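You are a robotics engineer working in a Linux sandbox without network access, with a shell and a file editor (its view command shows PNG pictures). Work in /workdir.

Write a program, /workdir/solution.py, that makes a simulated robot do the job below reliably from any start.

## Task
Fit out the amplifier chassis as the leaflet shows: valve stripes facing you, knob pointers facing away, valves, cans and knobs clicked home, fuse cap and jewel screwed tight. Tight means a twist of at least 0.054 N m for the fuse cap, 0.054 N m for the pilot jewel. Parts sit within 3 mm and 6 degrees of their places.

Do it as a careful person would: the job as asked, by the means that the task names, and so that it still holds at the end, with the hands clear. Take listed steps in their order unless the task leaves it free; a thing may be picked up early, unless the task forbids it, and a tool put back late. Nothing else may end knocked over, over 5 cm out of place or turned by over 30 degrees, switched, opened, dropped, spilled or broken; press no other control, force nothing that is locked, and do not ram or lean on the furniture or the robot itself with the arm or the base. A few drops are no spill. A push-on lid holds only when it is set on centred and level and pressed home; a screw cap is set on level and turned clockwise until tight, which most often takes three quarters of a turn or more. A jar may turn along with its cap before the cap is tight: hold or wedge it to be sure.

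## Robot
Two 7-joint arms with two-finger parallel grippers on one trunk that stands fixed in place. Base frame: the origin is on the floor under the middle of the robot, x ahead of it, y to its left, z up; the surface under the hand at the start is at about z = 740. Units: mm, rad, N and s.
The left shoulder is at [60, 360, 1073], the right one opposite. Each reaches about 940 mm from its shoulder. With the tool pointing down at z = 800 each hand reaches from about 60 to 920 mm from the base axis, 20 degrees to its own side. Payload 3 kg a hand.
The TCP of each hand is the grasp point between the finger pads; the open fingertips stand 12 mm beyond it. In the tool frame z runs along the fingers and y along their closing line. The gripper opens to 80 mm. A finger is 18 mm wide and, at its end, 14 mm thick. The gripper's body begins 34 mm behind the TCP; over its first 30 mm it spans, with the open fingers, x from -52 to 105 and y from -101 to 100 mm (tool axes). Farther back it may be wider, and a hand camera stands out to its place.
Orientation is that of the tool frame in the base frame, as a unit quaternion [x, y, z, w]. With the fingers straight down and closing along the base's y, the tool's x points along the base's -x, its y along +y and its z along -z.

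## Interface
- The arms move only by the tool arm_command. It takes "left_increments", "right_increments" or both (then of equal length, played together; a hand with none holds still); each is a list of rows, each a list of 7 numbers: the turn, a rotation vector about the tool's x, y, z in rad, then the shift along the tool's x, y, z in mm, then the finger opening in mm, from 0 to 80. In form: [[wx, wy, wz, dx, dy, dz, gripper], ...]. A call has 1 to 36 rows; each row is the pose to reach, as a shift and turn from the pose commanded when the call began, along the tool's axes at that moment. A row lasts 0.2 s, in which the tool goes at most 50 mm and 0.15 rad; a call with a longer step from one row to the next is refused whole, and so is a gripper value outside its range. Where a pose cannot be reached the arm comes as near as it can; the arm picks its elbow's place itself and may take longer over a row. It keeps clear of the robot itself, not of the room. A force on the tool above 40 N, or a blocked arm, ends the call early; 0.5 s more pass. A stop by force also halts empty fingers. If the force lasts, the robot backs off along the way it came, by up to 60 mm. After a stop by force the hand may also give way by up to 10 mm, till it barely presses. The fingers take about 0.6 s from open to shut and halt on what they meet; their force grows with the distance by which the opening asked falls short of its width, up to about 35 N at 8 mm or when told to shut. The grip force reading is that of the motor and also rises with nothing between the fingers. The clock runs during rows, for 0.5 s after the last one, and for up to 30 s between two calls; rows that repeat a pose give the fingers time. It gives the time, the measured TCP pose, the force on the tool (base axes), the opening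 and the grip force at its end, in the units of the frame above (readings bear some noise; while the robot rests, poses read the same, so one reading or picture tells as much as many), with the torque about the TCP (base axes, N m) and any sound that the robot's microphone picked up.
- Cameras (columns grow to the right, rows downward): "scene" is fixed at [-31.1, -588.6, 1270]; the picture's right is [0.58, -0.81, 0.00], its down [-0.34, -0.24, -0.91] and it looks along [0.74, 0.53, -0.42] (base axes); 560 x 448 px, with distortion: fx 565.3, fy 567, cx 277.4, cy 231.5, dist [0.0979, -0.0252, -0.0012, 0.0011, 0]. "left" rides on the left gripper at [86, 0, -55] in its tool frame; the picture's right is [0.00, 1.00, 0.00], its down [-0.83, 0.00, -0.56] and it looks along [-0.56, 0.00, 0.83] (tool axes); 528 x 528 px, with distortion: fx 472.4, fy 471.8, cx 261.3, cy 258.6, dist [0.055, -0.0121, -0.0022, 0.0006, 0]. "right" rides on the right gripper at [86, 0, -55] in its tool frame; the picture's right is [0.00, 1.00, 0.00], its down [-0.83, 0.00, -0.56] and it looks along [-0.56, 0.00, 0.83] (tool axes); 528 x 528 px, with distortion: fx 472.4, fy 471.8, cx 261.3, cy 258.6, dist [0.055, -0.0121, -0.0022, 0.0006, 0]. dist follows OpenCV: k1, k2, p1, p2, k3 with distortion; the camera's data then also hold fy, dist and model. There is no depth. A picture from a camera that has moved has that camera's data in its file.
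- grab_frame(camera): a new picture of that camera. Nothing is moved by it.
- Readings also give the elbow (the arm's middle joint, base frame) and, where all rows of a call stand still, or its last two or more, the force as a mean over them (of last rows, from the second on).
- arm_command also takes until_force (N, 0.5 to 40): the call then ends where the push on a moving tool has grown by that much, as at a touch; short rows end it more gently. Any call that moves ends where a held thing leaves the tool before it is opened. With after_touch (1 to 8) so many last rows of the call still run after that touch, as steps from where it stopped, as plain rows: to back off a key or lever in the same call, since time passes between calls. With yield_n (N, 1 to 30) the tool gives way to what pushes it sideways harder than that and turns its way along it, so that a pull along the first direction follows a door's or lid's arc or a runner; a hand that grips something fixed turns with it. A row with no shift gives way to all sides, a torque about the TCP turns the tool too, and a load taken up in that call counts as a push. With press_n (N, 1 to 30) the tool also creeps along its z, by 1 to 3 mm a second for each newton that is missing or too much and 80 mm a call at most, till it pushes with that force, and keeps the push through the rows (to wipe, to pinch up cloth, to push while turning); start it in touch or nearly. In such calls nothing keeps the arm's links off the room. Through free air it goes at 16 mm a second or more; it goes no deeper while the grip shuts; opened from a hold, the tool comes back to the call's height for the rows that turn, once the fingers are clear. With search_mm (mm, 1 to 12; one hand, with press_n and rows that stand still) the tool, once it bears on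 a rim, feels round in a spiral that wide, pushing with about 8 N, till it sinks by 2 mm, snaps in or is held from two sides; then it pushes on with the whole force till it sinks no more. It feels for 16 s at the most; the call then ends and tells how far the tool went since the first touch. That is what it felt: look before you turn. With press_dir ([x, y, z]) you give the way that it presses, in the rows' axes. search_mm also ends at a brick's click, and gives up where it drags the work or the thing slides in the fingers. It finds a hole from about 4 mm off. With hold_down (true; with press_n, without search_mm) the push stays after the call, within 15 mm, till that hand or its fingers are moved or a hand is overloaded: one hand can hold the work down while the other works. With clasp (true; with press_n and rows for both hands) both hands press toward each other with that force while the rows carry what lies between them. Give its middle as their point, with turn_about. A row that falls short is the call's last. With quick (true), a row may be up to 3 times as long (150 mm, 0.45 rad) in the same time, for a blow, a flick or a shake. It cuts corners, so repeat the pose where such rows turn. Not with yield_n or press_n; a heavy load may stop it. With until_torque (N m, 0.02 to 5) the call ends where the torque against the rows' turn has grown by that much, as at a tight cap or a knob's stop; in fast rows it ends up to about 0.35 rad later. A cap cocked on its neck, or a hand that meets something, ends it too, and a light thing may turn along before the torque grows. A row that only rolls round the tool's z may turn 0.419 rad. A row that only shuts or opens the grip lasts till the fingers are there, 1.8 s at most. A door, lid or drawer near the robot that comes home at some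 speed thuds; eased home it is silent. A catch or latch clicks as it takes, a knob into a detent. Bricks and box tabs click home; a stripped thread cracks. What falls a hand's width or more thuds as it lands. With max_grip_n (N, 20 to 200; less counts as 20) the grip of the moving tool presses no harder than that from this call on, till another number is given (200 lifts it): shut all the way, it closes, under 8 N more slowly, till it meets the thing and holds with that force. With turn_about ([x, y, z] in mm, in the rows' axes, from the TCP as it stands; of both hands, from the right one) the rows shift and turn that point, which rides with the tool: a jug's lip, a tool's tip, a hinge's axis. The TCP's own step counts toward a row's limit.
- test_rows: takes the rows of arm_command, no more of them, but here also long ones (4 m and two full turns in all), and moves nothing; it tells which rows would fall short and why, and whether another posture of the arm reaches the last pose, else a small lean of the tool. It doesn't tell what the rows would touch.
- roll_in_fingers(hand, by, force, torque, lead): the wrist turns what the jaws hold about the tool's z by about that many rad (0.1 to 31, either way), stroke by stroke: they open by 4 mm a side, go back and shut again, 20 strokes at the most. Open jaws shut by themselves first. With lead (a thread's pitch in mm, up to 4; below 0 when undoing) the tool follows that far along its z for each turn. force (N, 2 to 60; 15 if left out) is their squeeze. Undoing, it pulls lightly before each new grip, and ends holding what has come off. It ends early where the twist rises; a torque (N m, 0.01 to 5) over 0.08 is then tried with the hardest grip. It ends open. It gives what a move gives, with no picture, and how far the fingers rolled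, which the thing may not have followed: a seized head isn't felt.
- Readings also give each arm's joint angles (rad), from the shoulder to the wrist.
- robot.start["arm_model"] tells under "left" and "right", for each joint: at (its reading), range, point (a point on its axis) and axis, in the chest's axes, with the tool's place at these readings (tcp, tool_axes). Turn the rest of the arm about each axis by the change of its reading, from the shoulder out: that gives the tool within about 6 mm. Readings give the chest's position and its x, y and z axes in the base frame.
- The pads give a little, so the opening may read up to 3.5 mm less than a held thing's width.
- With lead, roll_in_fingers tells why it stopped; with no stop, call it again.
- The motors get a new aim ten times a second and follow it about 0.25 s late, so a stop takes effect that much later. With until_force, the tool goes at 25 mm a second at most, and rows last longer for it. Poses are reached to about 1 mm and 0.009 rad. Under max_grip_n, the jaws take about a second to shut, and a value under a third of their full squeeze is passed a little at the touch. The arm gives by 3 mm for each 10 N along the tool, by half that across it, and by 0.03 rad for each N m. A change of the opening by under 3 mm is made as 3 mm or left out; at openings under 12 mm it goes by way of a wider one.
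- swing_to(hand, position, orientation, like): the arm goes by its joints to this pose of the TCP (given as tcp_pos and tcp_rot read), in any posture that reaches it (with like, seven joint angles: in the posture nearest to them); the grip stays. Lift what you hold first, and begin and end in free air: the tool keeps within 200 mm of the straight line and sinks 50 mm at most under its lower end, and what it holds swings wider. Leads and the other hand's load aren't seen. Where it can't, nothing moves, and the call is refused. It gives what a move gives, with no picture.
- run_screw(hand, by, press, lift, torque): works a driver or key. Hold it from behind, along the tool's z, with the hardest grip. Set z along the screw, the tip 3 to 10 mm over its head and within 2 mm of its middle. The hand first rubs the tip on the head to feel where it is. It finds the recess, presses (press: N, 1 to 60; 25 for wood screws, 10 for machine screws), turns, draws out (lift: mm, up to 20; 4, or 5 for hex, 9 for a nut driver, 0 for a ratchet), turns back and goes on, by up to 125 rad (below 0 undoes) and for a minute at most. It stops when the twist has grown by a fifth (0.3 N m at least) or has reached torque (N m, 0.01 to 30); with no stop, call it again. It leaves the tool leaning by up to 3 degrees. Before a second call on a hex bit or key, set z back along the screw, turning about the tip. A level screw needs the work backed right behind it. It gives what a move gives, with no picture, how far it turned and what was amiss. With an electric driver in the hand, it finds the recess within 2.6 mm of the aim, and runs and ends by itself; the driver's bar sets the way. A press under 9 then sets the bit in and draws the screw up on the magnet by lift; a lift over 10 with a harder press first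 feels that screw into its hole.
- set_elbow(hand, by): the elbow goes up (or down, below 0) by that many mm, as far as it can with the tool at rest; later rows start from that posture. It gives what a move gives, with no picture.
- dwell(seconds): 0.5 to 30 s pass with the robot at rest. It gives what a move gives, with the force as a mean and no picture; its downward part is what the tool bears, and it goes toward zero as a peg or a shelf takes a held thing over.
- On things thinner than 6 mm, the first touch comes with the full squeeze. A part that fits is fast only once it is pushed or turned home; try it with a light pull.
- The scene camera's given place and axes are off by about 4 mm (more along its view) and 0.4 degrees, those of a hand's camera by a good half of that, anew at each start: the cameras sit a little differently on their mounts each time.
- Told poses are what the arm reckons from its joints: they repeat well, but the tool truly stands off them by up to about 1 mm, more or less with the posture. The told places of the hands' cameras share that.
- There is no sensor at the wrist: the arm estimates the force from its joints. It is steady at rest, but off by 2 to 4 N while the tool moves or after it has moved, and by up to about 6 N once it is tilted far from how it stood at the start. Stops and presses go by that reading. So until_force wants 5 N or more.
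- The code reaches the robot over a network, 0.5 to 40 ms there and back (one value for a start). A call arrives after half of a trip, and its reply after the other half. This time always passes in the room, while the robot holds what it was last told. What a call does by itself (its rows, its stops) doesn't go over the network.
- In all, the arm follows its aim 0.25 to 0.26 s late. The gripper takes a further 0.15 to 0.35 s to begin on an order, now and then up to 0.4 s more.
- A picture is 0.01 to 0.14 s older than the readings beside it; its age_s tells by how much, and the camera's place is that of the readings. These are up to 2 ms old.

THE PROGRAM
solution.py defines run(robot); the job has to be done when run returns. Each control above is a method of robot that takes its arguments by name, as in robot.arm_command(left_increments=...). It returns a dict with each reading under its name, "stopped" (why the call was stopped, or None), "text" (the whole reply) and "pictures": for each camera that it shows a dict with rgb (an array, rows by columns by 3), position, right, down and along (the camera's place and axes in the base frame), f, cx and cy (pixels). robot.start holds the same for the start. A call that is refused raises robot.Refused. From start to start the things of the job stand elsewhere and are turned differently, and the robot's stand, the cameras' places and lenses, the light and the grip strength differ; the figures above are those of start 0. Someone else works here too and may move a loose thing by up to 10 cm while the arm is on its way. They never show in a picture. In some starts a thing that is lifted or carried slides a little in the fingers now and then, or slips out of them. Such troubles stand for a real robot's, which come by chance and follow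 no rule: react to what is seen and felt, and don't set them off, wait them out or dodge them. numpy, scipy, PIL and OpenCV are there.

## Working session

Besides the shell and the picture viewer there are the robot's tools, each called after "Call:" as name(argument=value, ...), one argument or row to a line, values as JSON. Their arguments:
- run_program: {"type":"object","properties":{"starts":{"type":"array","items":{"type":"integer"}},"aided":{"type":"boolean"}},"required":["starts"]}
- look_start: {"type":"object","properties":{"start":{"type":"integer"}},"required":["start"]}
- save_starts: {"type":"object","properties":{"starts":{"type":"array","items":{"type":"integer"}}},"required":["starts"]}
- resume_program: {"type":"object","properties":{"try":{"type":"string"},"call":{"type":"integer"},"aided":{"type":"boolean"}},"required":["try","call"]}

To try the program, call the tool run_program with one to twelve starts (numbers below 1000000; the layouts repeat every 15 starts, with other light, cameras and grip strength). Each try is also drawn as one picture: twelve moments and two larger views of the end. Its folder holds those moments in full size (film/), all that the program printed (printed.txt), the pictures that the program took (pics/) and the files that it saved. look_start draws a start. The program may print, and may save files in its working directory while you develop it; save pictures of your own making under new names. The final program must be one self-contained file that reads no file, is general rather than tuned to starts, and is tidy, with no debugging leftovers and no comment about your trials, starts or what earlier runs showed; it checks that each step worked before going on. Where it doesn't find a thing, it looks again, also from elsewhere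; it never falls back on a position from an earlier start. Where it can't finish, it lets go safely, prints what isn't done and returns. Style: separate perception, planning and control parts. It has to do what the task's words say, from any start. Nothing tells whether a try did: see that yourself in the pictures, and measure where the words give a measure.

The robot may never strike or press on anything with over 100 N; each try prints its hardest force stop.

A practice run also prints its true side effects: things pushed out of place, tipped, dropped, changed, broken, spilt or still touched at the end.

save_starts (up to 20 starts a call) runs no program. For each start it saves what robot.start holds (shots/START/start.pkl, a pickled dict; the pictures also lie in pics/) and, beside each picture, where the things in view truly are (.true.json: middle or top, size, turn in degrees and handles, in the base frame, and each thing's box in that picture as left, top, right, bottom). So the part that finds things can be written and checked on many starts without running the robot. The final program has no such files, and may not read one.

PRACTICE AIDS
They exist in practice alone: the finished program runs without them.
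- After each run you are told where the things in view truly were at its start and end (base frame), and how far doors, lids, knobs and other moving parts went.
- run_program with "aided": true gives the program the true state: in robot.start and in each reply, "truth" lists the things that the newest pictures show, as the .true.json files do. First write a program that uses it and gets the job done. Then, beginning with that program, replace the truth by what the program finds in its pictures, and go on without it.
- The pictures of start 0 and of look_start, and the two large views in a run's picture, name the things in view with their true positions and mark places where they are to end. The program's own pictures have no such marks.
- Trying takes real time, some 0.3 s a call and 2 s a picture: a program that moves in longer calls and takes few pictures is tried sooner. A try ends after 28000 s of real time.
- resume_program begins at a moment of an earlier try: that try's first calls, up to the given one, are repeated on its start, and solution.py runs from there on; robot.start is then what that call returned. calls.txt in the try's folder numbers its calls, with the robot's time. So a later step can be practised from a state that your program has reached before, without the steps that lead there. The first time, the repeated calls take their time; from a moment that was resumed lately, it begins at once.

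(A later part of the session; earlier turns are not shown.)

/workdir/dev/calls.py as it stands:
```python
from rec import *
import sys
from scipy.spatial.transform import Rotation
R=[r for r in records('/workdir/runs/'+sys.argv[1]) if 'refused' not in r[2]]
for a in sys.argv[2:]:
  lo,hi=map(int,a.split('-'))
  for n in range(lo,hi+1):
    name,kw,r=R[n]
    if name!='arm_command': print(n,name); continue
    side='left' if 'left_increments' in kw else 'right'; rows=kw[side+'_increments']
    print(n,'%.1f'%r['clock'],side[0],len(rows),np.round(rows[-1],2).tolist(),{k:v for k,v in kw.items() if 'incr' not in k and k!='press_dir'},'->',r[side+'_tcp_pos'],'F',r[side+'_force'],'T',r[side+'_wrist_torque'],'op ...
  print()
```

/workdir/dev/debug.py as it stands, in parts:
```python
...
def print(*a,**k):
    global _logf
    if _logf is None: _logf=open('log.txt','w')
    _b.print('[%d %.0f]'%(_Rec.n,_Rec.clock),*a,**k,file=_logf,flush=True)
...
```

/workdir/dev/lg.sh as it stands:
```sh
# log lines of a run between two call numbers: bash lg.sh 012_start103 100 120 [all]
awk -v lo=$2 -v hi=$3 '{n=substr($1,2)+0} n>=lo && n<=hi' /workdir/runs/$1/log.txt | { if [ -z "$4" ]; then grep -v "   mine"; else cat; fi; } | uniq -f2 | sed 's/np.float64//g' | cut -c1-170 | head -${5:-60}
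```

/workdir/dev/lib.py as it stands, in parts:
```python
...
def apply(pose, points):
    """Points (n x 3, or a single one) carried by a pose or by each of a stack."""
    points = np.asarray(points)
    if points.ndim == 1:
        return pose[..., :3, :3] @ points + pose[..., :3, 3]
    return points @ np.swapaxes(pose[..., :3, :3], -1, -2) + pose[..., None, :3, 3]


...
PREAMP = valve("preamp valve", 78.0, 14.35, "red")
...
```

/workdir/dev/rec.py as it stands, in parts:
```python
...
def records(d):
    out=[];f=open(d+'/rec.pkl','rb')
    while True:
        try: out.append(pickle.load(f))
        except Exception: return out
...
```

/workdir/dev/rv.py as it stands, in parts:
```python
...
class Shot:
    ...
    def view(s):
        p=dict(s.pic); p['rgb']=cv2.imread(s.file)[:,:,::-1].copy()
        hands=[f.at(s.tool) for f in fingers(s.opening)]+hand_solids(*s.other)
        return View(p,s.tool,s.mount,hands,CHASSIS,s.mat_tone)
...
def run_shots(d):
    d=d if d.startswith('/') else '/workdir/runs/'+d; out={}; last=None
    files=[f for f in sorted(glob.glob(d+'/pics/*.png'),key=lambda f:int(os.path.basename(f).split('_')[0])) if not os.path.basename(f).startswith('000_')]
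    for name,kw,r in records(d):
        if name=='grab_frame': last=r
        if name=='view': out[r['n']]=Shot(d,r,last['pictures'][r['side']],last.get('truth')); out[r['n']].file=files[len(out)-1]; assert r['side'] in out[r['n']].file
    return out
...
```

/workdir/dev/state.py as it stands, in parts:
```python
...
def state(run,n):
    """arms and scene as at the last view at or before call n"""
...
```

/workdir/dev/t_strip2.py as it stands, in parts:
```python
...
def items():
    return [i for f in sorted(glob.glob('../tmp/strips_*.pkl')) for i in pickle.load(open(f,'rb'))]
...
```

```bash
cd /workdir/dev; cat src/34_find.py
```

```text
# =============================================================================
# Perception: finding loose parts
# =============================================================================

# Middles and spreads of tones, measured from the tone of the mat.
COLOURS = {
    "mat": ((-0.1, 0.0, 0.0), (0.6, 0.045, 0.05)),
    "wood": ((0.25, 0.38, 0.19), (0.45, 0.05, 0.06)),
    "floor": ((-0.7, 0.39, 0.05), (0.6, 0.055, 0.1)),
    "grey": ((0.1, 0.215, -0.09), (0.9, 0.05, 0.09)),
    "orange": ((0.2, 0.53, 0.68), (0.4, 0.07, 0.17)),
    "red": ((-0.2, 1.3, 0.03), (0.5, 0.3, 0.17)),
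}


def measure_mat_tone(views):
    """The tone that one camera gives to the mat."""
    points = np.stack(grid(np.arange(-165, 150, 6), np.arange(-375, 376, 6), [MAT_LEVEL]), -1)
    tones = np.concatenate([lookup(view.tones, view.project(points[view.shows(points, CHASSIS)])) for view in views])
    green = tones[tones[:, 1] < np.percentile(tones[:, 1], 20) + 0.08]
    return np.median(green, 0)


class Colours:
    """How strongly each pixel of a view speaks for (1) or against (-1) each colour of a part."""

    def __init__(self, view):
        self.view = view
        tones = view.tones - view.mat_tone.astype(np.float32)
        on_mat = length(tones[..., 1:]) < 0.05
        if on_mat.mean() > 0.03:
            tones[..., 0] -= np.clip(np.percentile(tones[on_mat, 0], 60), -0.4, 0.4)
        likely = {name: np.exp(-0.5 * np.sum(((tones - np.float32(middle)) / np.float32(spread)) ** 2, 2))
                  for name, (middle, spread) in COLOURS.items()}
        self.mat, self.wood = likely["mat"], likely["wood"] + likely["floor"]
        self.open = cv2.copyMakeBorder((~view.covered_by(view.hands, 4))[2:-2, 2:-2].astype(np.float32), 2, 2, 2, 2, cv2.BORDER_CONSTANT)
        plain = view.covered_by([LEAFLET, *STANDS, *view.fixed], 2)
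        self.known = plain | (self.open == 0)
        found = {name: likely[name] / (likely[name] + self.mat + self.wood + 0.02) for name in ("grey", "orange", "red")}
        found["dark"] = found["grey"] * np.clip((0.3 - tones[..., 0]) / 0.3, 0, 1)
        found["bright"] = found["grey"] * np.clip((tones[..., 0] - 0.0) / 0.35, 0, 1)
        pixel_area = (length(view.eye - MAT_LEVEL * Z - view.eye * [1, 1, 0]) / axis(view.pose)[2] / view.focal[0]) ** 2
        for name in ("orange", "red"):
            labels = ndimage.label(blur(found[name], 2.0) > 0.4)[0]
            found[name][(np.bincount(labels.ravel())[labels] * pixel_area > 1800) & (labels > 0)] = 0
        self.evidence = {}
        for name, share in found.items():
            evidence = blur(2 * share - 1, 1.2)
            self.evidence[name] = self.open * np.where(plain & (name not in ("orange", "red")), np.minimum(evidence, 0), evidence)
        disc = cv2.getStructuringElement(cv2.MORPH_ELLIPSE, (int(np.clip(13 / np.sqrt(pixel_area), 5, 61)) | 1,) * 2)
        broad = cv2.dilate(cv2.morphologyEx(np.uint8(self.evidence["grey"] > 0), cv2.MORPH_OPEN, disc), np.ones((7, 7))) > 0
        self.evidence["slim"] = np.where(broad, np.minimum(self.evidence["grey"], 0), self.evidence["grey"])

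    def explain(self, solids):
        """Pixels of a part that has been recognised speak for no other."""
        covered = self.view.covered_by(solids, 1)
        self.known |= self.view.covered_by(solids, 4)
        for evidence in self.evidence.values():
            evidence[covered] = np.minimum(evidence[covered], -0.2)


def silhouette(kind, poses, eye):
    """Patches of points on and just round a part, for a stack of poses: (colour, points, weights)."""
    along, sight = axis(poses), unit(eye - apply(poses, kind.middle))
    side = unit(np.cross(along, sight) + 1e-6)
    front = np.cross(side, along)
    cosine, sine = np.sum(along * sight, 1)[:, None], np.sum(front * sight, 1)[:, None]
    facing, margin = np.where(cosine > 0, 1.0, -1.0), 2.5
    sky = 0.5 * np.arctan2(side[:, 2:], front[:, 2:] + 0.1)    # shiny flanks that face down mirror the ground

    def points(heights, across, forward):
        heights, across, forward = np.broadcast_arrays(heights, across, forward + 0 * sine)
        return (origin(poses)[:, None] + heights[..., None] * along[:, None] + across[..., None] * side[:, None]
                + forward[..., None] * front[:, None])

    patches, arc = [], np.radians([-42, -14, 14, 42])
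    for radius, low, high, colour, outer, weight in kind.paint:
        stations = np.linspace(low + 2, high - 2, int((high - low) / 14) + 2)
        area = 50 * outer * (0.3 + 0.7 * sine)
        heights, angles = grid(stations, arc)
        patches.append((colour, points(heights, radius * np.sin(angles + sky), radius * np.cos(angles + sky)), weight * area))
        heights, signs = grid(stations, [-1, 1])
        patches.append((colour, points(heights, signs * (outer + margin), 0.0), -0.45 * area))
    for sign, band in ((1, max(kind.paint, key=lambda b: b[2])), (-1, min(kind.paint, key=lambda b: b[1]))):
        radius, low, high, colour, outer, weight = band
        end, disc = (high if sign > 0 else low), circle(0.7 * radius, np.arange(30, 360, 60))
        patches.append((colour, points(end, disc[:, 0], disc[:, 1]), (60 if sign > 0 and kind is not CAN else 20) * outer * weight * np.maximum(sign * cosine, 0)))
        beyond, reach = (kind.length if sign > 0 else 0) + sign * margin * sine, outer + margin * abs(cosine)
        rim = points(beyond, reach * np.sin(1.3 * arc), -sign * facing * reach * np.cos(1.3 * arc))
        patches.append((colour, rim, -14 * outer + 0 * sine))
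    return patches


def colour_score(kind, poses, colours):
    """How well the colours of the views agree with each pose (-1 to 1), and how many views show it."""
    total, seen = np.zeros(len(poses)), np.zeros(len(poses))
    for colour in colours:
        view = colour.view
        near = np.all(abs(view.project(apply(poses, kind.middle)) - view.centre) < view.centre + 20, 1)
        if not near.any():
            continue
        agree = shown = whole = 0
        for name, points, weight in silhouette(kind, poses[near], view.eye):
            pixels, weight = view.project(points), weight[:, 0]
            agree = agree + weight * lookup(colour.evidence[name], pixels).mean(1)
            shown = shown + abs(weight) * lookup(colour.open, pixels).mean(1)
            whole = whole + abs(weight)
        clear = ~np.any([solid.blocks(view.eye, apply(poses[near], kind.middle) + 8 * Z) for solid in CHASSIS], 0)
        total[near] += clear * agree / whole
        seen[near] += clear * shown / whole
    return total / (seen + 0.25), seen


def support_gaps(kind, poses):
    """How far each half of a part floats above (or sinks into) what it could lie on."""
    gaps = np.min([solid.distance(kind.lowest_line(poses)) for solid in SUPPORTS], 0)
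    upper = kind.profile[:, 1] > kind.length / 2
    return np.stack([gaps[..., ~upper].min(-1), gaps[..., upper].min(-1)], -1)


def set_on_ground(kind, poses):
    points = kind.lowest_line(poses)
    return shift(z=(ground_level(points) - points[..., 2]).max(-1)) @ poses


def colour_peaks(kind, colours, most):
    """Places where the views show a patch of the colour of a part's first band, if it lies and if it stands."""
    radius, low, high, name = kind.paint[0][:4]
    found = []
    for colour in colours:
        under = shift(*(colour.view.eye + axis(colour.view.pose) * (MAT_LEVEL - colour.view.eye[2]) / axis(colour.view.pose)[2]))
        patch, _, points = colour.view.plan_view(colour.evidence[name], shift(z=radius) @ under, 260, 2.0)
        size = min(radius, high - low) / 2.0
        inner = blur(patch, 0.5 * size)
        merit = inner - 0.5 * blur(patch, 1.5 * size)
        crest = sum(merit == cv2.dilate(merit, np.ones(window)) for window in ((1, 5), (5, 1)))
        peaks = (crest >= (1 if high - low > 30 or name == "dark" else 2)) & (inner > 0.0)
        peaks &= (points[..., 0] > TABLE_EDGE - 50) & (points[..., 0] < 300) & (abs(points[..., 1]) < 600)
        rays = points[peaks] - colour.view.eye
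        levels = ground_level(points[peaks])[:, None] + [radius, (low + high) / 2]
        found += list(zip(merit[peaks], colour.view.eye + rays[:, None] * ((levels - colour.view.eye[2]) / rays[:, 2:])[..., None]))
    left, places = np.reshape([place for _, place in sorted(found, key=lambda peak: -peak[0])], (-1, 2, 3)), []
    while len(left) and len(places) < most:
        places.append(left[0])
        left = left[length(left[:, 0] - left[0, 0]) > min(9, 1.5 * radius)]
    return np.reshape(places, (-1, 2, 3))


def first_guesses(kind, colours):
    """Poses of a part lying, leaning or standing at the peaks of its colour."""
    places = colour_peaks(kind, colours, 120 if kind in (POWER, CAN) else 40)
    tilts = {"small": (90, 42), "fuse": (90,)}.get(kind.family, (90, 77, 103))
    headings, tilts = grid(np.arange(0, 360, 30 if kind.family == "small" else 15), tilts)
    if kind.family != "valve":
        headings, tilts = np.r_[headings, 0], np.r_[tilts, 0]
    turned = turn(Z, headings) @ turn(Y, tilts) @ shift(z=-np.mean(kind.paint[0][1:3]))
    return set_on_ground(kind, (frame(np.eye(3), places[:, (tilts == 0).astype(int)]) @ turned).reshape(-1, 4, 4))


def holder_poses(kind):
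    holders = {"valve": RINGS, "fuse": [FUSE_STAND]}.get(kind.family, [])
    return np.reshape([shift(x, y, MAT_LEVEL + (kind is not FUSE)) for x, y in holders], (-1, 4, 4))


def distinct(kind, poses, scores, most, apart):
    """Indices of the best poses whose ends lie some way apart."""
    ends, chosen = apply(poses, np.array([0 * Z, kind.length * Z])), []
    for i in np.argsort(-scores):
        if not chosen or length(ends[chosen] - ends[i]).max(1).min() > apart:
            chosen.append(i)
            if len(chosen) == most:
                break
    return chosen


def stands(poses):
    """Whether a part stands on one of its ends."""
    return abs(axis(poses)[..., 2]) > 0.995


def on_its_head(poses):
    return axis(poses)[..., 2] < -0.995


def unsteadiness(kind, poses):
    """0 for a part that rests by itself, 1 if something unknown would have to prop it, more off the table."""
    propped = np.tanh(np.maximum(support_gaps(kind, poses).max(-1) - 1, 0) / 3) * ~stands(poses)
    return propped + np.clip((TABLE_EDGE - kind.length / 5 - apply(poses, kind.middle)[..., 0]) / 3, 0, 9)


def climb(kind, poses, colours):
    """Moves each pose, on the ground, to where the colours agree best with it."""
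    along, across, swing, tip = grid(*[(0, -1, 1)] * 4)
    lever = np.degrees(2 / max(kind.length, 1.5 * kind.width))
    for size in (5, 3.5, 2.5, 1.5, 1):
        centred = frame_along(Z, axis(poses), apply(poses, kind.middle))[:, None]
        may_lean = ~stands(poses)[:, None] & (kind is not FUSE)
        moves = shift(size * along, size * across) @ turn(Z, size * lever * swing) @ turn(Y, size * lever * tip * may_lean)
        moved = set_on_ground(kind, centred @ moves @ inverse(centred) @ poses[:, None])
        scores = colour_score(kind, moved.reshape(-1, 4, 4), colours)[0].reshape(len(poses), -1)
        scores -= 0.12 * unsteadiness(kind, moved)
        poses = moved[np.arange(len(poses)), scores.argmax(1)]
    return poses, scores.max(1)


def resting(kind, pose):
    """A prior: the part stays near a pose, and most likely touches what it lies on."""
    if stands(pose):
        return near_to(pose, kind, np.array([6.0, 6.0, 0.1]), 1.5 if kind.family == "valve" else 0.1)
    loose = near_to(pose, kind, np.array([6.0, 6.0, 4.0]), 12.0)
    firmness = 40 if kind is FUSE else 5
    return lambda poses: np.c_[loose(poses), firmness * np.tanh(support_gaps(kind, poses) / 2.5)]


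def upended(kind, pose):
    return pose @ shift(z=kind.length) @ FLIP


@dataclass(eq=False)
class Sighting:
    kind: Kind
    pose: np.ndarray
    colour: float
    edges: float
    seen: float

    @property
    def score(self):
        usual = stands(self.pose) == (self.kind is not CAN) and not on_its_head(self.pose)
        return 0.5 * self.colour + self.edges + 0.05 * usual - 0.06 * unsteadiness(self.kind, self.pose) - 0.15 * self.astray

    @property
    def astray(self):
        """For the fuse, which is easily imagined in any slim thing: how far it is from its stand (0 to 1)."""
        return min(length(origin(self.pose)[:2] - FUSE_STAND) / 250, 1) if self.kind is FUSE else 0


def best_views(views, point, most):
    views = [view for view in views if view.shows(point[None])[0]]
    return sorted(views, key=lambda view: length(view.eye - point))[:most]


def settle(kind, pose, colours):
    """Fits a part's edges, starting from a pose, and rates the result."""
    views = best_views([colour.view for colour in colours], apply(pose, kind.middle) + 8 * Z, 3)
    shifts = np.linspace(-1, 1, 15) * np.clip(kind.length / 9, 4, 8)
    swings = [0] if stands(pose) else np.linspace(-1, 1, 9) * np.clip(600 / kind.length, 7, 20)
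    about = frame_along(Z, axis(pose), apply(pose, kind.middle))
    pose = search_edges(kind, pose, views, about, (shifts, shifts, [0], [0], [0], swings))
    pose, edges = fit_edges(kind, pose, views, resting(kind, pose))
    colour, seen = colour_score(kind, pose[None], colours)
    return Sighting(kind, pose, colour[0], edges, seen[0])


def sight_kind(kind, colours, expected, count):
    """Candidates for the parts of one kind, starting also from the poses where some are expected."""
    poses = first_guesses(kind, colours)
    if len(poses):
        scores = colour_score(kind, poses, colours)[0] - 0.08 * unsteadiness(kind, poses)
        poses = poses[distinct(kind, poses, scores, 6 * count + 8, 12)]
        poses, scores = climb(kind, poses, colours)
        poses = [poses[i] for i in distinct(kind, poses, scores, 3 * count + 3, 8) if scores[i] > 0.12]
    poses = [*poses, *expected]
    if kind.family == "small":
        poses = [*poses, *[set_on_ground(kind, shift(*apply(pose, kind.middle))) for pose in poses if not stands(pose)]]
    poses = [*poses, *[upended(kind, pose) for pose in poses if kind in (POWER, CAN) or kind in (KNOB, CAP) and stands(pose)]]
    held = holder_poses(kind)
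    held = held[colour_score(kind, held, colours)[0] > -0.1] if len(held) else held
    return [settle(kind, pose, colours) for pose in [*poses, *held]]


def overlap(a, b):
    """How deep two parts would reach into each other."""
    spine = apply(a.pose, np.linspace(0.15, 0.85, 7)[:, None] * Z * a.kind.length)
    return a.kind.width / 2 - min(solid.at(b.pose).distance(spine).min() for solid in b.kind.body)


def find_parts(colours, counts, expected, thorough):
    """The best sightings that do not share their room, no more of each kind than there are.

    Large and plain ones are taken first.  A faint one counts where a part was expected, or in a thorough search."""
    def credible(sighting, floor):
        middle = apply(sighting.pose, sighting.kind.middle)
        awaited = any(part.kind is sighting.kind and length(part.middle - middle) < 15 for part in expected)
        return sighting.score > floor and (awaited or sighting.score > (0.66 if not thorough else 0.55 * (sighting.astray > 0.02)))

    chosen = []
    for kinds, floor in (([RECTIFIER, PREAMP, POWER, CAN], 0.52), ([JEWEL, KNOB, CAP], 0.52), (KINDS, 0.33)):
        wanted = counts if thorough or floor > 0.5 else {kind: sum(part.kind is kind for part in expected) for kind in kinds}
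        missing = {kind: wanted[kind] - sum(c.kind is kind for c in chosen) for kind in kinds}
        sightings = [sighting for kind, count in missing.items() if count > 0
                     for sighting in sight_kind(kind, colours, [p.pose for p in expected if p.kind is kind], count)]
        ALL.extend(sightings)  #D
        for sighting in sorted(sightings, key=lambda s: -s.score):
            if (credible(sighting, floor) and missing[sighting.kind] > 0
                    and all(max(overlap(sighting, c), overlap(c, sighting)) < 11 for c in chosen)):
                chosen.append(sighting)
                missing[sighting.kind] -= 1
                for colour in colours:
                    colour.explain([solid.at(sighting.pose) for solid in sighting.kind.body])
    return chosen
ALL=[]  #D
```

```bash
cd /workdir/dev; rm -f ../tmp/m.png; OMP_NUM_THREADS=1 python3 rv.py 420 3 017_start131 278 280 283 285 497 499 2>&1 | tail -3
```

```text
    s=S[int(a)]; v=s.view(); k=p=None
      ~^^^^^^^^
KeyError: 278
```

```bash
cd /workdir/dev; rm -f ../tmp/m.png; python3 - <<'EOF'
from state import *
S=run_shots('017_start131'); print([n for n in sorted(S) if 255<n<290])
EOF
OMP_NUM_THREADS=1 python3 rv.py 420 3 017_start131 280 285 497 499 2>&1 | tail -3;  bash lg.sh 017_start131 262 290
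```

```text
[258, 260, 269, 271, 280, 282, 285]
[271 536] PICK ('right', 's18 p-90 r9', (41.8), 'cost 12.3 effort 1.1')
[271 536] DRAG ('left', array([-124.6,  175.9,   -7.9]), array([-123.4,  187.9,   -7.9]))
[282 565] PICK ('left', 's14 p-135 r5', (37.8), 'cost 7.6 effort 1.1')
[285 576] track agree 0.51 colour 0.58 moved [0.4 0.3 0.1]
[289 580] descent short 0.6
[290 581] take left rectifier valve opening 30.4
```

View /workdir/tmp/m.png

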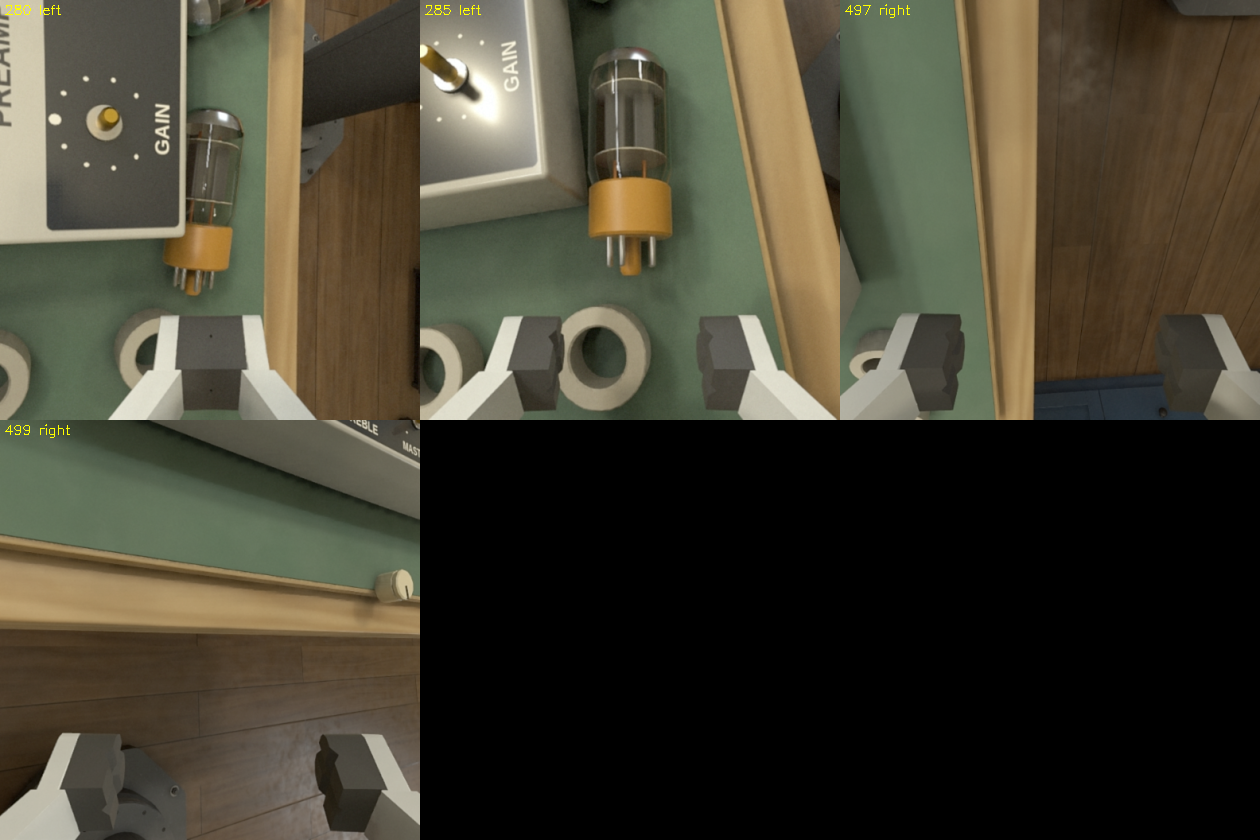

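```bash
cd /workdir/runs; grep -h -B1 "travel short" 01[4-7]_*/log.txt | grep -o "(row [0-9]*: [a-z' 0-9]*" | sed 's/row [0-9]*: //' | sort | uniq -c; grep -c "travel short" 01[4-7]_*/log.txt | grep -v ":0"; grep -h "out of reach" 01[5-7]_*/log.txt | grep -v "meet the other" | cut -c1-200 | head -30
```

```text
      1 (the arm is stretched
     19 (the arm would meet the other arm
014_start114/log.txt:2
017_start123/log.txt:2
017_start124/log.txt:1
017_start125/log.txt:3
017_start126/log.txt:1
017_start128/log.txt:3
017_start129/log.txt:4
017_start130/log.txt:2
017_start131/log.txt:2
[107 235]    >> arm_command ['right hand out of reach, approached as far as the arm can: row 12 (row 12: the arm is stretched; short by 4.0 mm and 0.0 rad)']
[110 238]    >> set_elbow ['right hand out of reach, approached as far as the arm can: row 1']
[111 240]    >> arm_command ['right hand out of reach, approached as far as the arm can: row 8 (row 8: the arm is stretched; short by 10.0 mm and 0.0 rad)']
[112 241]    >> set_elbow ['right hand out of reach, approached as far as the arm can: row 1']
[112 250]    >> arm_command ['right hand out of reach, approached as far as the arm can: row 9 (row 9: the arm is stretched; short by 8.0 mm and 0.0 rad)']
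[115 252]    >> set_elbow ['right hand out of reach, approached as far as the arm can: row 1']
[501 922]    >> set_elbow ['right hand out of reach, approached as far as the arm can: row 1']
[502 925]    >> set_elbow ['right hand out of reach, approached as far as the arm can: row 1']
[504 929]    >> set_elbow ['right hand out of reach, approached as far as the arm can: row 1']
```

```bash
cd /workdir/dev; python3 calls.py 017_start129 330-345 | cut -c1-260; python3 - <<'EOF'
from rec import *
R=[r for r in records('/workdir/runs/017_start129') if 'refused' not in r[2]]
last={}
for n,(name,kw,r) in enumerate(R):
    for t in r.get('truth') or []:
        if 'lead' in t['name']:
            p=np.round(t.get('middle',t.get('top')))
            if t['name'] not in last or abs(p-last[t['name']]).max()>3: print(n,t['name'],p,t.get('size'),t.get('turn'))
            last[t['name']]=p
EOF
```

```text
330 630.4 l 1 [0.0, 0.0, 0.0, 0.0, 0.0, 0.0, 45.64] {} -> [660.4, 624.0, 823.5] F [-0.8, 1.9, 0.1] T [0.0, -0.11, -0.22] op 44.6  
331 636.6 l 28 [0.08, 0.59, -2.9, -0.61, 19.27, 44.29, 45.64] {} -> [686.9, 588.1, 805.4] F [-1.9, 2.1, 0.3] T [-0.26, -0.22, -0.15] op 44.6  
332 grab_frame
333 637.6 l 1 [-0.01, -0.0, -0.0, 0.55, 0.25, 11.91, 45.64] {} -> [692.9, 586.3, 795.8] F [-2.5, 2.0, 1.0] T [-0.05, -0.14, -0.12] op 44.6  
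334 638.3 l 1 [0.0, 0.0, -0.0, 0.14, 0.72, 0.47, 45.64] {} -> [693.3, 586.7, 794.6] F [-0.5, 2.5, -0.4] T [-0.13, -0.08, -0.16] op 44.6  
335 639.1 l 1 [-0.01, -0.0, -0.0, -0.11, 0.14, -0.7, 45.64] {} -> [692.6, 587.1, 795.3] F [-1.6, 2.4, -0.2] T [0.0, -0.17, -0.23] op 44.6  
336 641.3 l 8 [0.0, 0.0, -0.0, -0.13, -0.3, 38.31, 45.64] {'until_force': 9} -> [714.6, 583.3, 764.0] F [-1.7, 2.3, 0.5] T [0.05, -0.19, -0.09] op 44.6  
337 642.9 l 1 [0.0, 0.0, 0.0, 0.0, 0.0, 0.0, 0.0] {'max_grip_n': 200} -> [714.2, 583.1, 763.8] F [-2.0, 1.9, -0.4] T [-0.03, -0.23, -0.08] op 30.7  
338 644.8 l 6 [0.0, 0.0, 0.0, -37.52, -12.22, -57.82, 0.0] {} -> [714.3, 583.5, 833.9] F [-2.0, 1.9, -0.4] T [-0.01, -0.33, -0.25] op 30.7  
339 grab_frame
340 646.1 r 1 [0.0, 0.0, 0.0, 0.0, 0.0, 0.0, 43.64] {} -> [378.3, -499.2, 1170.5] F [-0.5, 0.0, -0.5] T [0.12, -0.04, 0.1] op 43.6  
341 651.3 l 22 [0.85, -0.63, 1.55, 262.23, -474.25, -172.54, 0.0] {} -> [438.0, 93.0, 918.7] F [-1.3, 2.6, 1.6] T [0.18, 0.19, -0.19] op 30.4  ['heard: thud']
342 set_elbow
343 657.8 r 25 [-0.74, 1.29, 2.3, -45.99, 540.81, 231.17, 43.64] {} -> [425.1, 41.2, 938.7] F [-2.1, 2.3, 0.4] T [-0.18, -0.14, 0.12] op 43.6  
344 grab_frame
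345 grab_frame
AttributeError: 'NoneType' object has no attribute 'rint'

The above exception was the direct cause of the following exception:

Traceback (most recent call last):
  File "<stdin>", line 7, in <module>
TypeError: loop of ufunc does not support argument 0 of type NoneType which has no callable rint method
```

```bash
cd /workdir/dev; python3 - <<'EOF'
from rec import *
R=[r for r in records('/workdir/runs/017_start129') if 'refused' not in r[2]]
last={};shown=0
for n,(name,kw,r) in enumerate(R):
    for t in r.get('truth') or []:
        if 'lead' in t['name']:
            if not shown: print(t); shown=1
            p=np.round(next(v for k,v in t.items() if k in('middle','top','centre','position') or k.startswith(('middle','top'))))
            if t['name'] not in last or abs(p-last[t['name']]).max()>3: print(n,t['name'],p,t.get('size'),t.get('turn'))
            last[t['name']]=p
EOF
bash lg.sh 017_start129 296 330; rm -f ../tmp/m.png; python3 - <<'EOF'
from state import *
S=run_shots('017_start129'); print([n for n in sorted(S) if 300<n<350])
EOF
```

```text
{'name': 'blue patch lead', 'centre': [670.0, 511.0, 757.0], 'corners': [[618.0, 575.0, 749.0], [685.0, 444.0, 756.0], [709.0, 454.0, 763.0], [663.0, 589.0, 750.0]], 'top_z': 765.0}
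439 blue patch lead [670. 511. 757.] None None
[300 576] grip left 2 agree 0.60 moved [-0.7 -0.   3.2] 6.7 deg s17 p91 r44
[305 582] take right rectifier valve opening 31.7
[310 589] grip right 1 agree 0.65 moved [ 1.1 -0.1 -0.9] 0.2 deg s70 p-0 r12
[312 595] grip right 1 agree 0.60 moved [-0.5  0.   0.3] 0.2 deg s70 p-0 r12
[317 600] touch at 10.2 nudge (0, 0) [-0.5  1.  -0.4]
[318 602]    >> arm_command ['heard: snap']
[318 602]    pressing [-4.5 -6.2 26.1] [-0.5, 0.21, 0.12]
[319 604] pressed 0 to 0.6 ['heard: snap'] [ 0.3 -1.2  9.9]
[322 607] SEATED rectifier valve at (-10, -56) agree 0.55 off [ 0.1 -0.1  0.7] tilt 1.3 yaw 0.2
[322 607] ===== preamp valve at (-10, 140)
[324 616] elbow right rise 16 off [0.44, -0.05, -0.34, -0.01, -0.22, 0.03, 0.22] moved [0.71, 0.16]
[328 625] elbow left rise 12 off [-0.13, 0.0, 0.15, 0.01, -0.07, -0.07, 0.02] moved [0.94, 0.11]
[329 625] PICK ('left', 's27 p-60 r10', (45.64), 'cost 7.6 effort 2.3')
[310, 312, 322, 326, 329, 332, 339, 344, 345, 349]
```

```bash
cd /workdir/dev; rm -f ../tmp/m.png; OMP_NUM_THREADS=1 python3 rv.py 420 3 017_start129 326 329 332 339 344 345 2>&1 | tail -3; ls /workdir/runs/017_start129/
```

```text
calls.txt
film
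film.png
log.txt
pics
printed.txt
rec.pkl
solution.py
```

View /workdir/tmp/m.png

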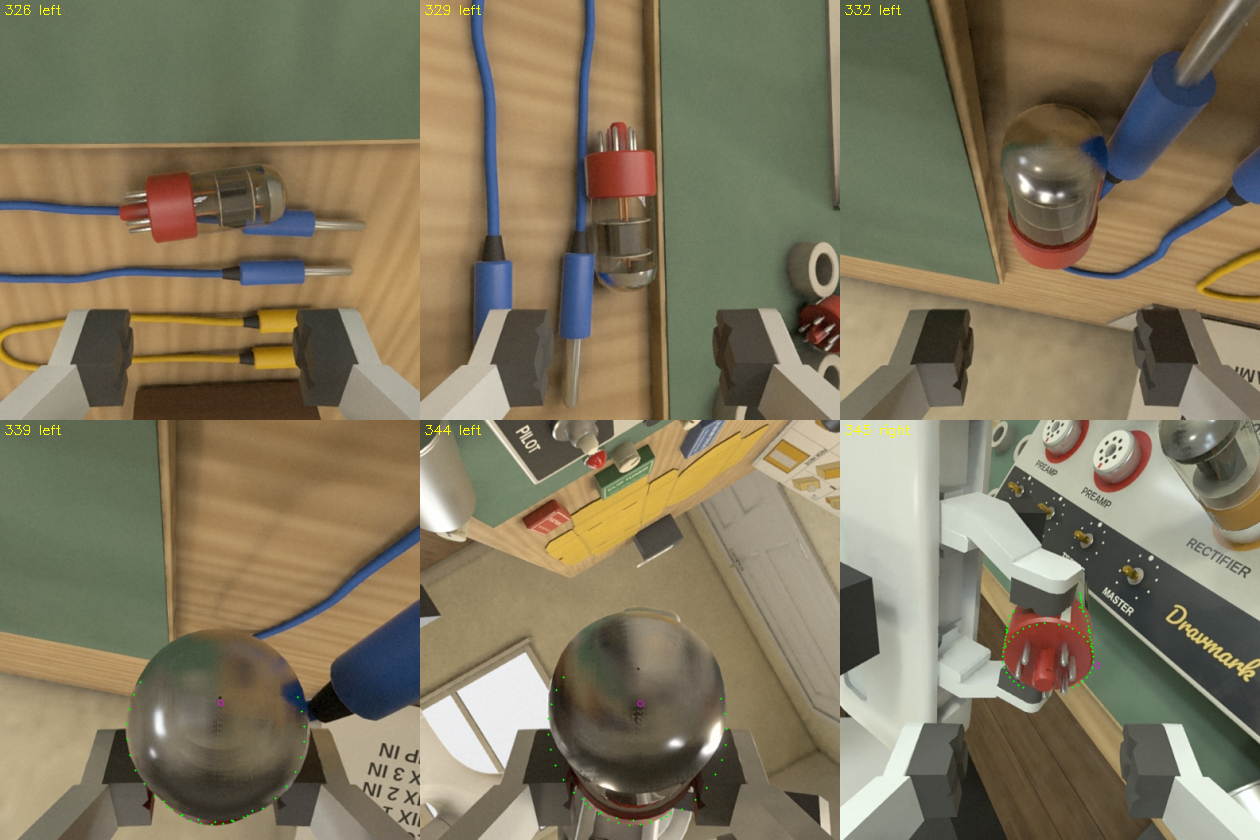

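```bash
cd /workdir/dev; cat > t_tmp.py <<'EOF'
from state import *
for run in ('017_start129','014_start114'):
    S=run_shots(run); last=None
    print(run)
    for n in sorted(S):
        cans=sorted(apply(p,PREAMP.middle).round().tolist() for k,p in S[n].loose if 'preamp' in k)
        if last is None or len(cans)!=len(last) or abs(np.array(cans)-np.array(last)).max(initial=0)>6: print(n,S[n].side,cans,len(S[n].loose)); last=cans
EOF
OMP_NUM_THREADS=1 python3 t_tmp.py; cat src/36_marks.py | sed -n '/^class Footprint/,$p'; grep -n "" /workdir/runs/017_start129/log.txt | grep -i "left the\|moved$\|thud\|cannot\|DRAG" | cut -c1-160 | head -20
```

```text
017_start129
3 right [] 0
50 left [[82.0, 239.0, -37.0], [153.0, 405.0, -50.0]] 16
339 left [[83.0, 239.0, -37.0]] 10
360 right [[61.0, -300.0, -37.0], [83.0, 239.0, -37.0]] 11
372 right [[83.0, 239.0, -37.0]] 10
450 left [] 9
014_start114
3 right [] 0
50 left [[81.0, 240.0, -37.0], [152.0, 406.0, -50.0]] 16
399 left [[81.0, 239.0, -38.0]] 10
411 right [[61.0, -320.0, -37.0], [81.0, 239.0, -38.0]] 11
424 right [[81.0, 239.0, -38.0]] 10
502 left [] 9
class Footprint:
    """An obstacle given by its outline on the plan of the table, and one height for all of it."""

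    def __init__(self, mask, top):
        self.field = (depth_inside(~mask) - depth_inside(mask)).astype(np.float32)
        outline = PLAN_CORNER + PLAN_STEP * np.argwhere(mask)
        self.top, self.bounds = top, np.array([[*outline.min(0) - 3, TABLE_LEVEL], [*outline.max(0) + 3, top]])

    def distance(self, points):
        beside = lookup(self.field, ((points[..., :2] - PLAN_CORNER) / PLAN_STEP)[..., ::-1]) - PLAN_STEP / 2
        above = points[..., 2] - self.top
        return np.hypot(np.maximum(beside, 0), np.maximum(above, 0)) + np.minimum(np.maximum(beside, above), 0)


def depth_inside(mask):
    return PLAN_STEP * cv2.distanceTransform(mask.astype(np.uint8), cv2.DIST_L2, cv2.DIST_MASK_PRECISE)


class Clutter:
    """Whatever hides the table or the mat and is not a known part; the wider a thing, the taller it is taken to be."""

    HEIGHTS = ((2.5, 9), (5.5, 15), (12, 19), (24, 55))     # half a width, and the height that goes with it

    def __init__(self):
        cells = np.stack(grid(*map(np.arange, PLAN_SHAPE), [0]), -1).reshape(*PLAN_SHAPE, 3) * PLAN_STEP + [*PLAN_CORNER, 0]
        self.levels = ground_level(cells)
        self.points = cells + (self.levels[..., None] + 7) * Z
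        self.by_mat = MAT.distance(self.points) < 20
        self.in_light = (CHASSIS[0].distance(self.points) > 24) & (self.points[..., 0] > TABLE_EDGE + 20)
        self.taken, self.footprints = np.zeros(PLAN_SHAPE, bool), []

    def update(self, colours, parts):
        """Renews the places that the views show: each is taken unless one of the steepest views sees the ground there."""
        steep, bare = [], []
        for colour in colours:
            pixels = colour.view.project(self.points)
            steep.append(lookup((~colour.known).astype(np.float32), pixels) * unit(colour.view.eye - self.points)[..., 2])
            wood, mat = (lookup(blur(like / (like + 0.03), 1.0), pixels) for like in (colour.wood, colour.mat))
            bare.append(wood + mat * self.by_mat > 0.5)
        steepest = np.max(steep, 0)
        taken = ~np.any(np.array(bare) & (steep > steepest - 0.15), 0) & self.in_light
        self.taken = np.where(steepest > 0.7, taken, self.taken)
        for part in parts:
            self.taken[self.taken] = np.min([solid.distance(self.points[self.taken] + 4 * Z) for solid in part.solids()], 0) > 0
        labels = ndimage.label(ndimage.binary_fill_holes(ndimage.binary_closing(self.taken)))[0]
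        depth = depth_inside((labels > 0) & (np.bincount(labels.ravel())[labels] > 40))
        cores = [((depth > radius) & (self.levels == level), radius, level + height)
                 for level in (TABLE_LEVEL, MAT_LEVEL) for radius, height in self.HEIGHTS]
        self.footprints = [Footprint(depth_inside(~core) <= radius, top) for core, radius, top in cores if core.any()]
167:[341 651]    >> arm_command ['heard: thud']
327:[646 1215] pilot jewel at (-72, -150): the pilot jewel has been moved
328:[650 1225] pilot jewel at (-72, -150): the pilot jewel has been moved
441:[906 1714]    >> arm_command ['stopped in row 4 (left hand): the held thing left the tool; the commanded pose is now the measured one']
442:[907 1715] pointer knob at (-72, 39): the pointer knob left the left hand
```

```bash
cd /workdir/dev; bash lg.sh 014_start114 385 402; cat > t_tmp.py <<'EOF'
from state import *
S=run_shots('017_start129')
b=state('017_start129',329)
views=[S[n].view() for n in sorted(S) if 30<n<=50 and len(S[n].fitted)==0][-8:]
EOF
sed -n 1,60p rv.py; cat debug.py
```

```text
[387 759] elbow left rise 44 off [-0.36, 0.05, 0.41, -0.02, -0.38, 0.04, 0.24] moved [1.05, 0.42]
[388 759] PICK ('left', 's18 p-90 r-0', (45.64), 'cost 14.4 effort 9.0')
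[390 762] elbow left rise 8 off [-0.36, 0.05, 0.41, -0.01, -0.38, 0.03, 0.23] moved [0.0, 0.0]
[392 766] track agree 0.59 colour 0.39 moved [-0.2  0.8 -0.3]
[396 770] descent short 0.6
[397 772] take left preamp valve opening 30.6
[399 774] grip left 1 agree 0.63 moved [ 1.9 -0.  -1.2] 1.0 deg s16 p-90 r-0
[401 801] elbow left rise 20 off [-0.26, 0.04, 0.36, -0.01, -0.37, 0.04, 0.17] moved [0.7, 0.36]
[402 801] grip left 1 agree 0.66 moved [-0.9 -0.   0.5] 1.1 deg s17 p-91 r-0
from ds import *
import json,functools
class Shot:
    def __init__(s,d,meta,pic,truth): s.__dict__.update(meta); s.dir=d; s.pic=pic; s.truth=truth or []
    def view(s):
        p=dict(s.pic); p['rgb']=cv2.imread(s.file)[:,:,::-1].copy()
        hands=[f.at(s.tool) for f in fingers(s.opening)]+hand_solids(*s.other)
        return View(p,s.tool,s.mount,hands,CHASSIS,s.mat_tone)
    def true(s,name,near):
        T=[t for t in s.truth if t['name']==name]
        if not T: return None
        t=dict(min(T,key=lambda t:length(apply(s.base,np.array(t['centre'],float))-near))); t['c']=apply(s.base,np.array(t['centre'],float))
        C=[c for c in s.truth if c['name']=='amplifier chassis']
        if C: t['cc']=apply(turn(Z,heading(s.base)),np.array(t['centre'])-C[0]['centre'])+[-2,0,6]
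        return t
@functools.cache
def run_shots(d):
    d=d if d.startswith('/') else '/workdir/runs/'+d; out={}; last=None
    files=[f for f in sorted(glob.glob(d+'/pics/*.png'),key=lambda f:int(os.path.basename(f).split('_')[0])) if not os.path.basename(f).startswith('000_')]
    for name,kw,r in records(d):
        if name=='grab_frame': last=r
        if name=='view': out[r['n']]=Shot(d,r,last['pictures'][r['side']],last.get('truth')); out[r['n']].file=files[len(out)-1]; assert r['side'] in out[r['n']].file
    return out
def draw(v,kind,pose,size=528,col=(0,255,0),mark=True):
    im=(255*(np.clip(v.rgb,0,255)/255)**0.75).astype(np.uint8).copy()
    if pose is not None:
        P=apply(pose,contour(kind,apply(inverse(pose),v.eye))[0])
        for u in v.project(P)[v.shows(P)]: cv2.circle(im,(int(u[0]+.5),int(u[1]+.5)),1,col,-1)
        if mark:
            u=v.project(apply(pose,np.array([17,0,12.]) if kind.family=='valve' else np.array([13,0,18.]))); cv2.circle(im,(int(u[0]),int(u[1])),4,(255,0,255),1)
    return cv2.resize(im,(size,size),interpolation=cv2.INTER_AREA)
def label(im,t): cv2.putText(im,str(t),(4,14),0,0.45,(255,255,0),1); return im
if __name__=='__main__':
    import sys
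    size=int(sys.argv[1]); cols=int(sys.argv[2]); ims=[]
    for a in sys.argv[3:]:
        if 'start' in a: S=run_shots(a); continue
        s=S[int(a)]; v=s.view(); k=p=None
        if s.held: k=KN[s.held[0][1]]; p=s.held[0][3]@s.held[0][2]
        ims.append(label(draw(v,k,p,size),f'{a} {s.side}'))
    save('/workdir/tmp/m.png',tile(ims,cols))

# ---------------------------------------------------------------- development only
import builtins as _b, pickle as _pk, time as _time, traceback as _tb
np.set_printoptions(precision=1,suppress=True,linewidth=200)
_logf=None
def print(*a,**k):
    global _logf
    if _logf is None: _logf=open('log.txt','w')
    _b.print('[%d %.0f]'%(_Rec.n,_Rec.clock),*a,**k,file=_logf,flush=True)
class _Rec:
    n=0; clock=0; truth=None
    def __init__(s,r):
        s._r=r; s.start=r.start; s.Refused=r.Refused; s.f=open('rec.pkl','wb'); s._put('start',{},r.start)
    def _put(s,name,kw,r):
        d={k:v for k,v in r.items() if k!='pictures'}
        d['pictures']={c:{k:v for k,v in p.items() if k!='rgb'} for c,p in (r.get('pictures') or {}).items()}
        _pk.dump((name,kw,d),s.f); s.f.flush()
        if r.get('truth'): _Rec.truth=r['truth']
        _Rec.clock=r.get('clock',_Rec.clock)
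    def __getattr__(s,name):
        def call(**kw):
            try: r=getattr(s._r,name)(**kw)
            except s._r.Refused as e:
                print('REFUSED',name,e); _pk.dump((name,kw,{'refused':str(e)}),s.f); raise
            _Rec.n+=1; s._put(name,kw,r)
            ex=[l for l in r['text'].split('\n') if l and not l.startswith(('left_','right_','chest','clock','left joints','right joints','taken','every row','stops so far')) and 'changed by as much' not in l]
            if ex: print('   >>',name,[e[:160] for e in ex])
            return r
        return call
def GRIP(grip):
    g=inverse(grip); a=-axis(g); pitch=angle_between(a,Z); cam=g[:3,0]
    return 's%.0f p%.0f r%.0f'%(apply(g,Z*3)[2],pitch*np.sign(-g[2,0]+1e-6),np.degrees(np.arctan2(-g[0,1],g[1,1]))%360-180)
def TRUTH(bench,part):
    a=bench.arms[0] if not bench.arms[1].part else bench.arms[1]
    mine='%s %s ax %s mk %s%.0f'%(part.kind.name.split()[0],part.middle,np.round(axis(part.pose),2).tolist(),'' if part.marked else '?',heading(part.pose))
    T=[t for t in (_Rec.truth or []) if t['name']==part.kind.name]
    if not T: print('   mine',mine); return
    t=min(T,key=lambda t:length(apply(a.base,np.array(t['centre'],float))-part.middle))
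    print('   mine',mine,'| err',part.middle-apply(a.base,np.array(t['centre'],float)),'true yaw',t['yaw'],'tilt',t['tilt'],'my tilt %.0f'%angle_between(axis(part.pose),Z))
def SHOW(bench):
    for a in bench.arms: print(a.side,'chassis',origin(inverse(a.base)),'mount',origin(a.mount))
    print('loose',[(p.kind.name.split()[0][:4]+p.kind.name.split()[-1][0],*p.middle[:2].astype(int).tolist()) for p in bench.scene.loose])
def GIVE_UP(job,seat): print('GAVE UP',seat); _b.print('GAVE UP',seat)
LIMIT=2800; ONLY=None
def OVERTIME(): return _Rec.clock>LIMIT
def SKIP(seat): return ONLY is not None and SEATS.index(seat) not in ONLY
_view=Bench.view
def _logged_view(self,arm):
    v=_view(self,arm)
    _pk.dump(('view',{},dict(refused=1,side=arm.side,tool=v.tool,mount=v.mount,base=arm.base,opening=arm.opening,mat_tone=arm.mat_tone,other=(self.other(arm).pose,self.other(arm).opening),n=_Rec.n,
        held=[(a.side,a.part.kind.name,a.part.grip,a.pose) for a in self.arms if a.part],loose=[(p.kind.name,p.pose) for p in self.scene.loose] if self.scene else [],
        fitted=[SEATS.index(s) for s in self.scene.fitted] if self.scene else [])),arm.robot.f)
    return v
Bench.view=_logged_view
_run=run
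def run(robot):
    t=_time.time()
    try: _run(_Rec(robot))
    except Exception:
        print(_tb.format_exc()); _b.print(_tb.format_exc()[-600:])
    import resource; print('real %.0f cpu %.0f peak MB %d'%(_time.time()-t,_time.process_time(),resource.getrusage(resource.RUSAGE_SELF).ru_maxrss//1024))
```

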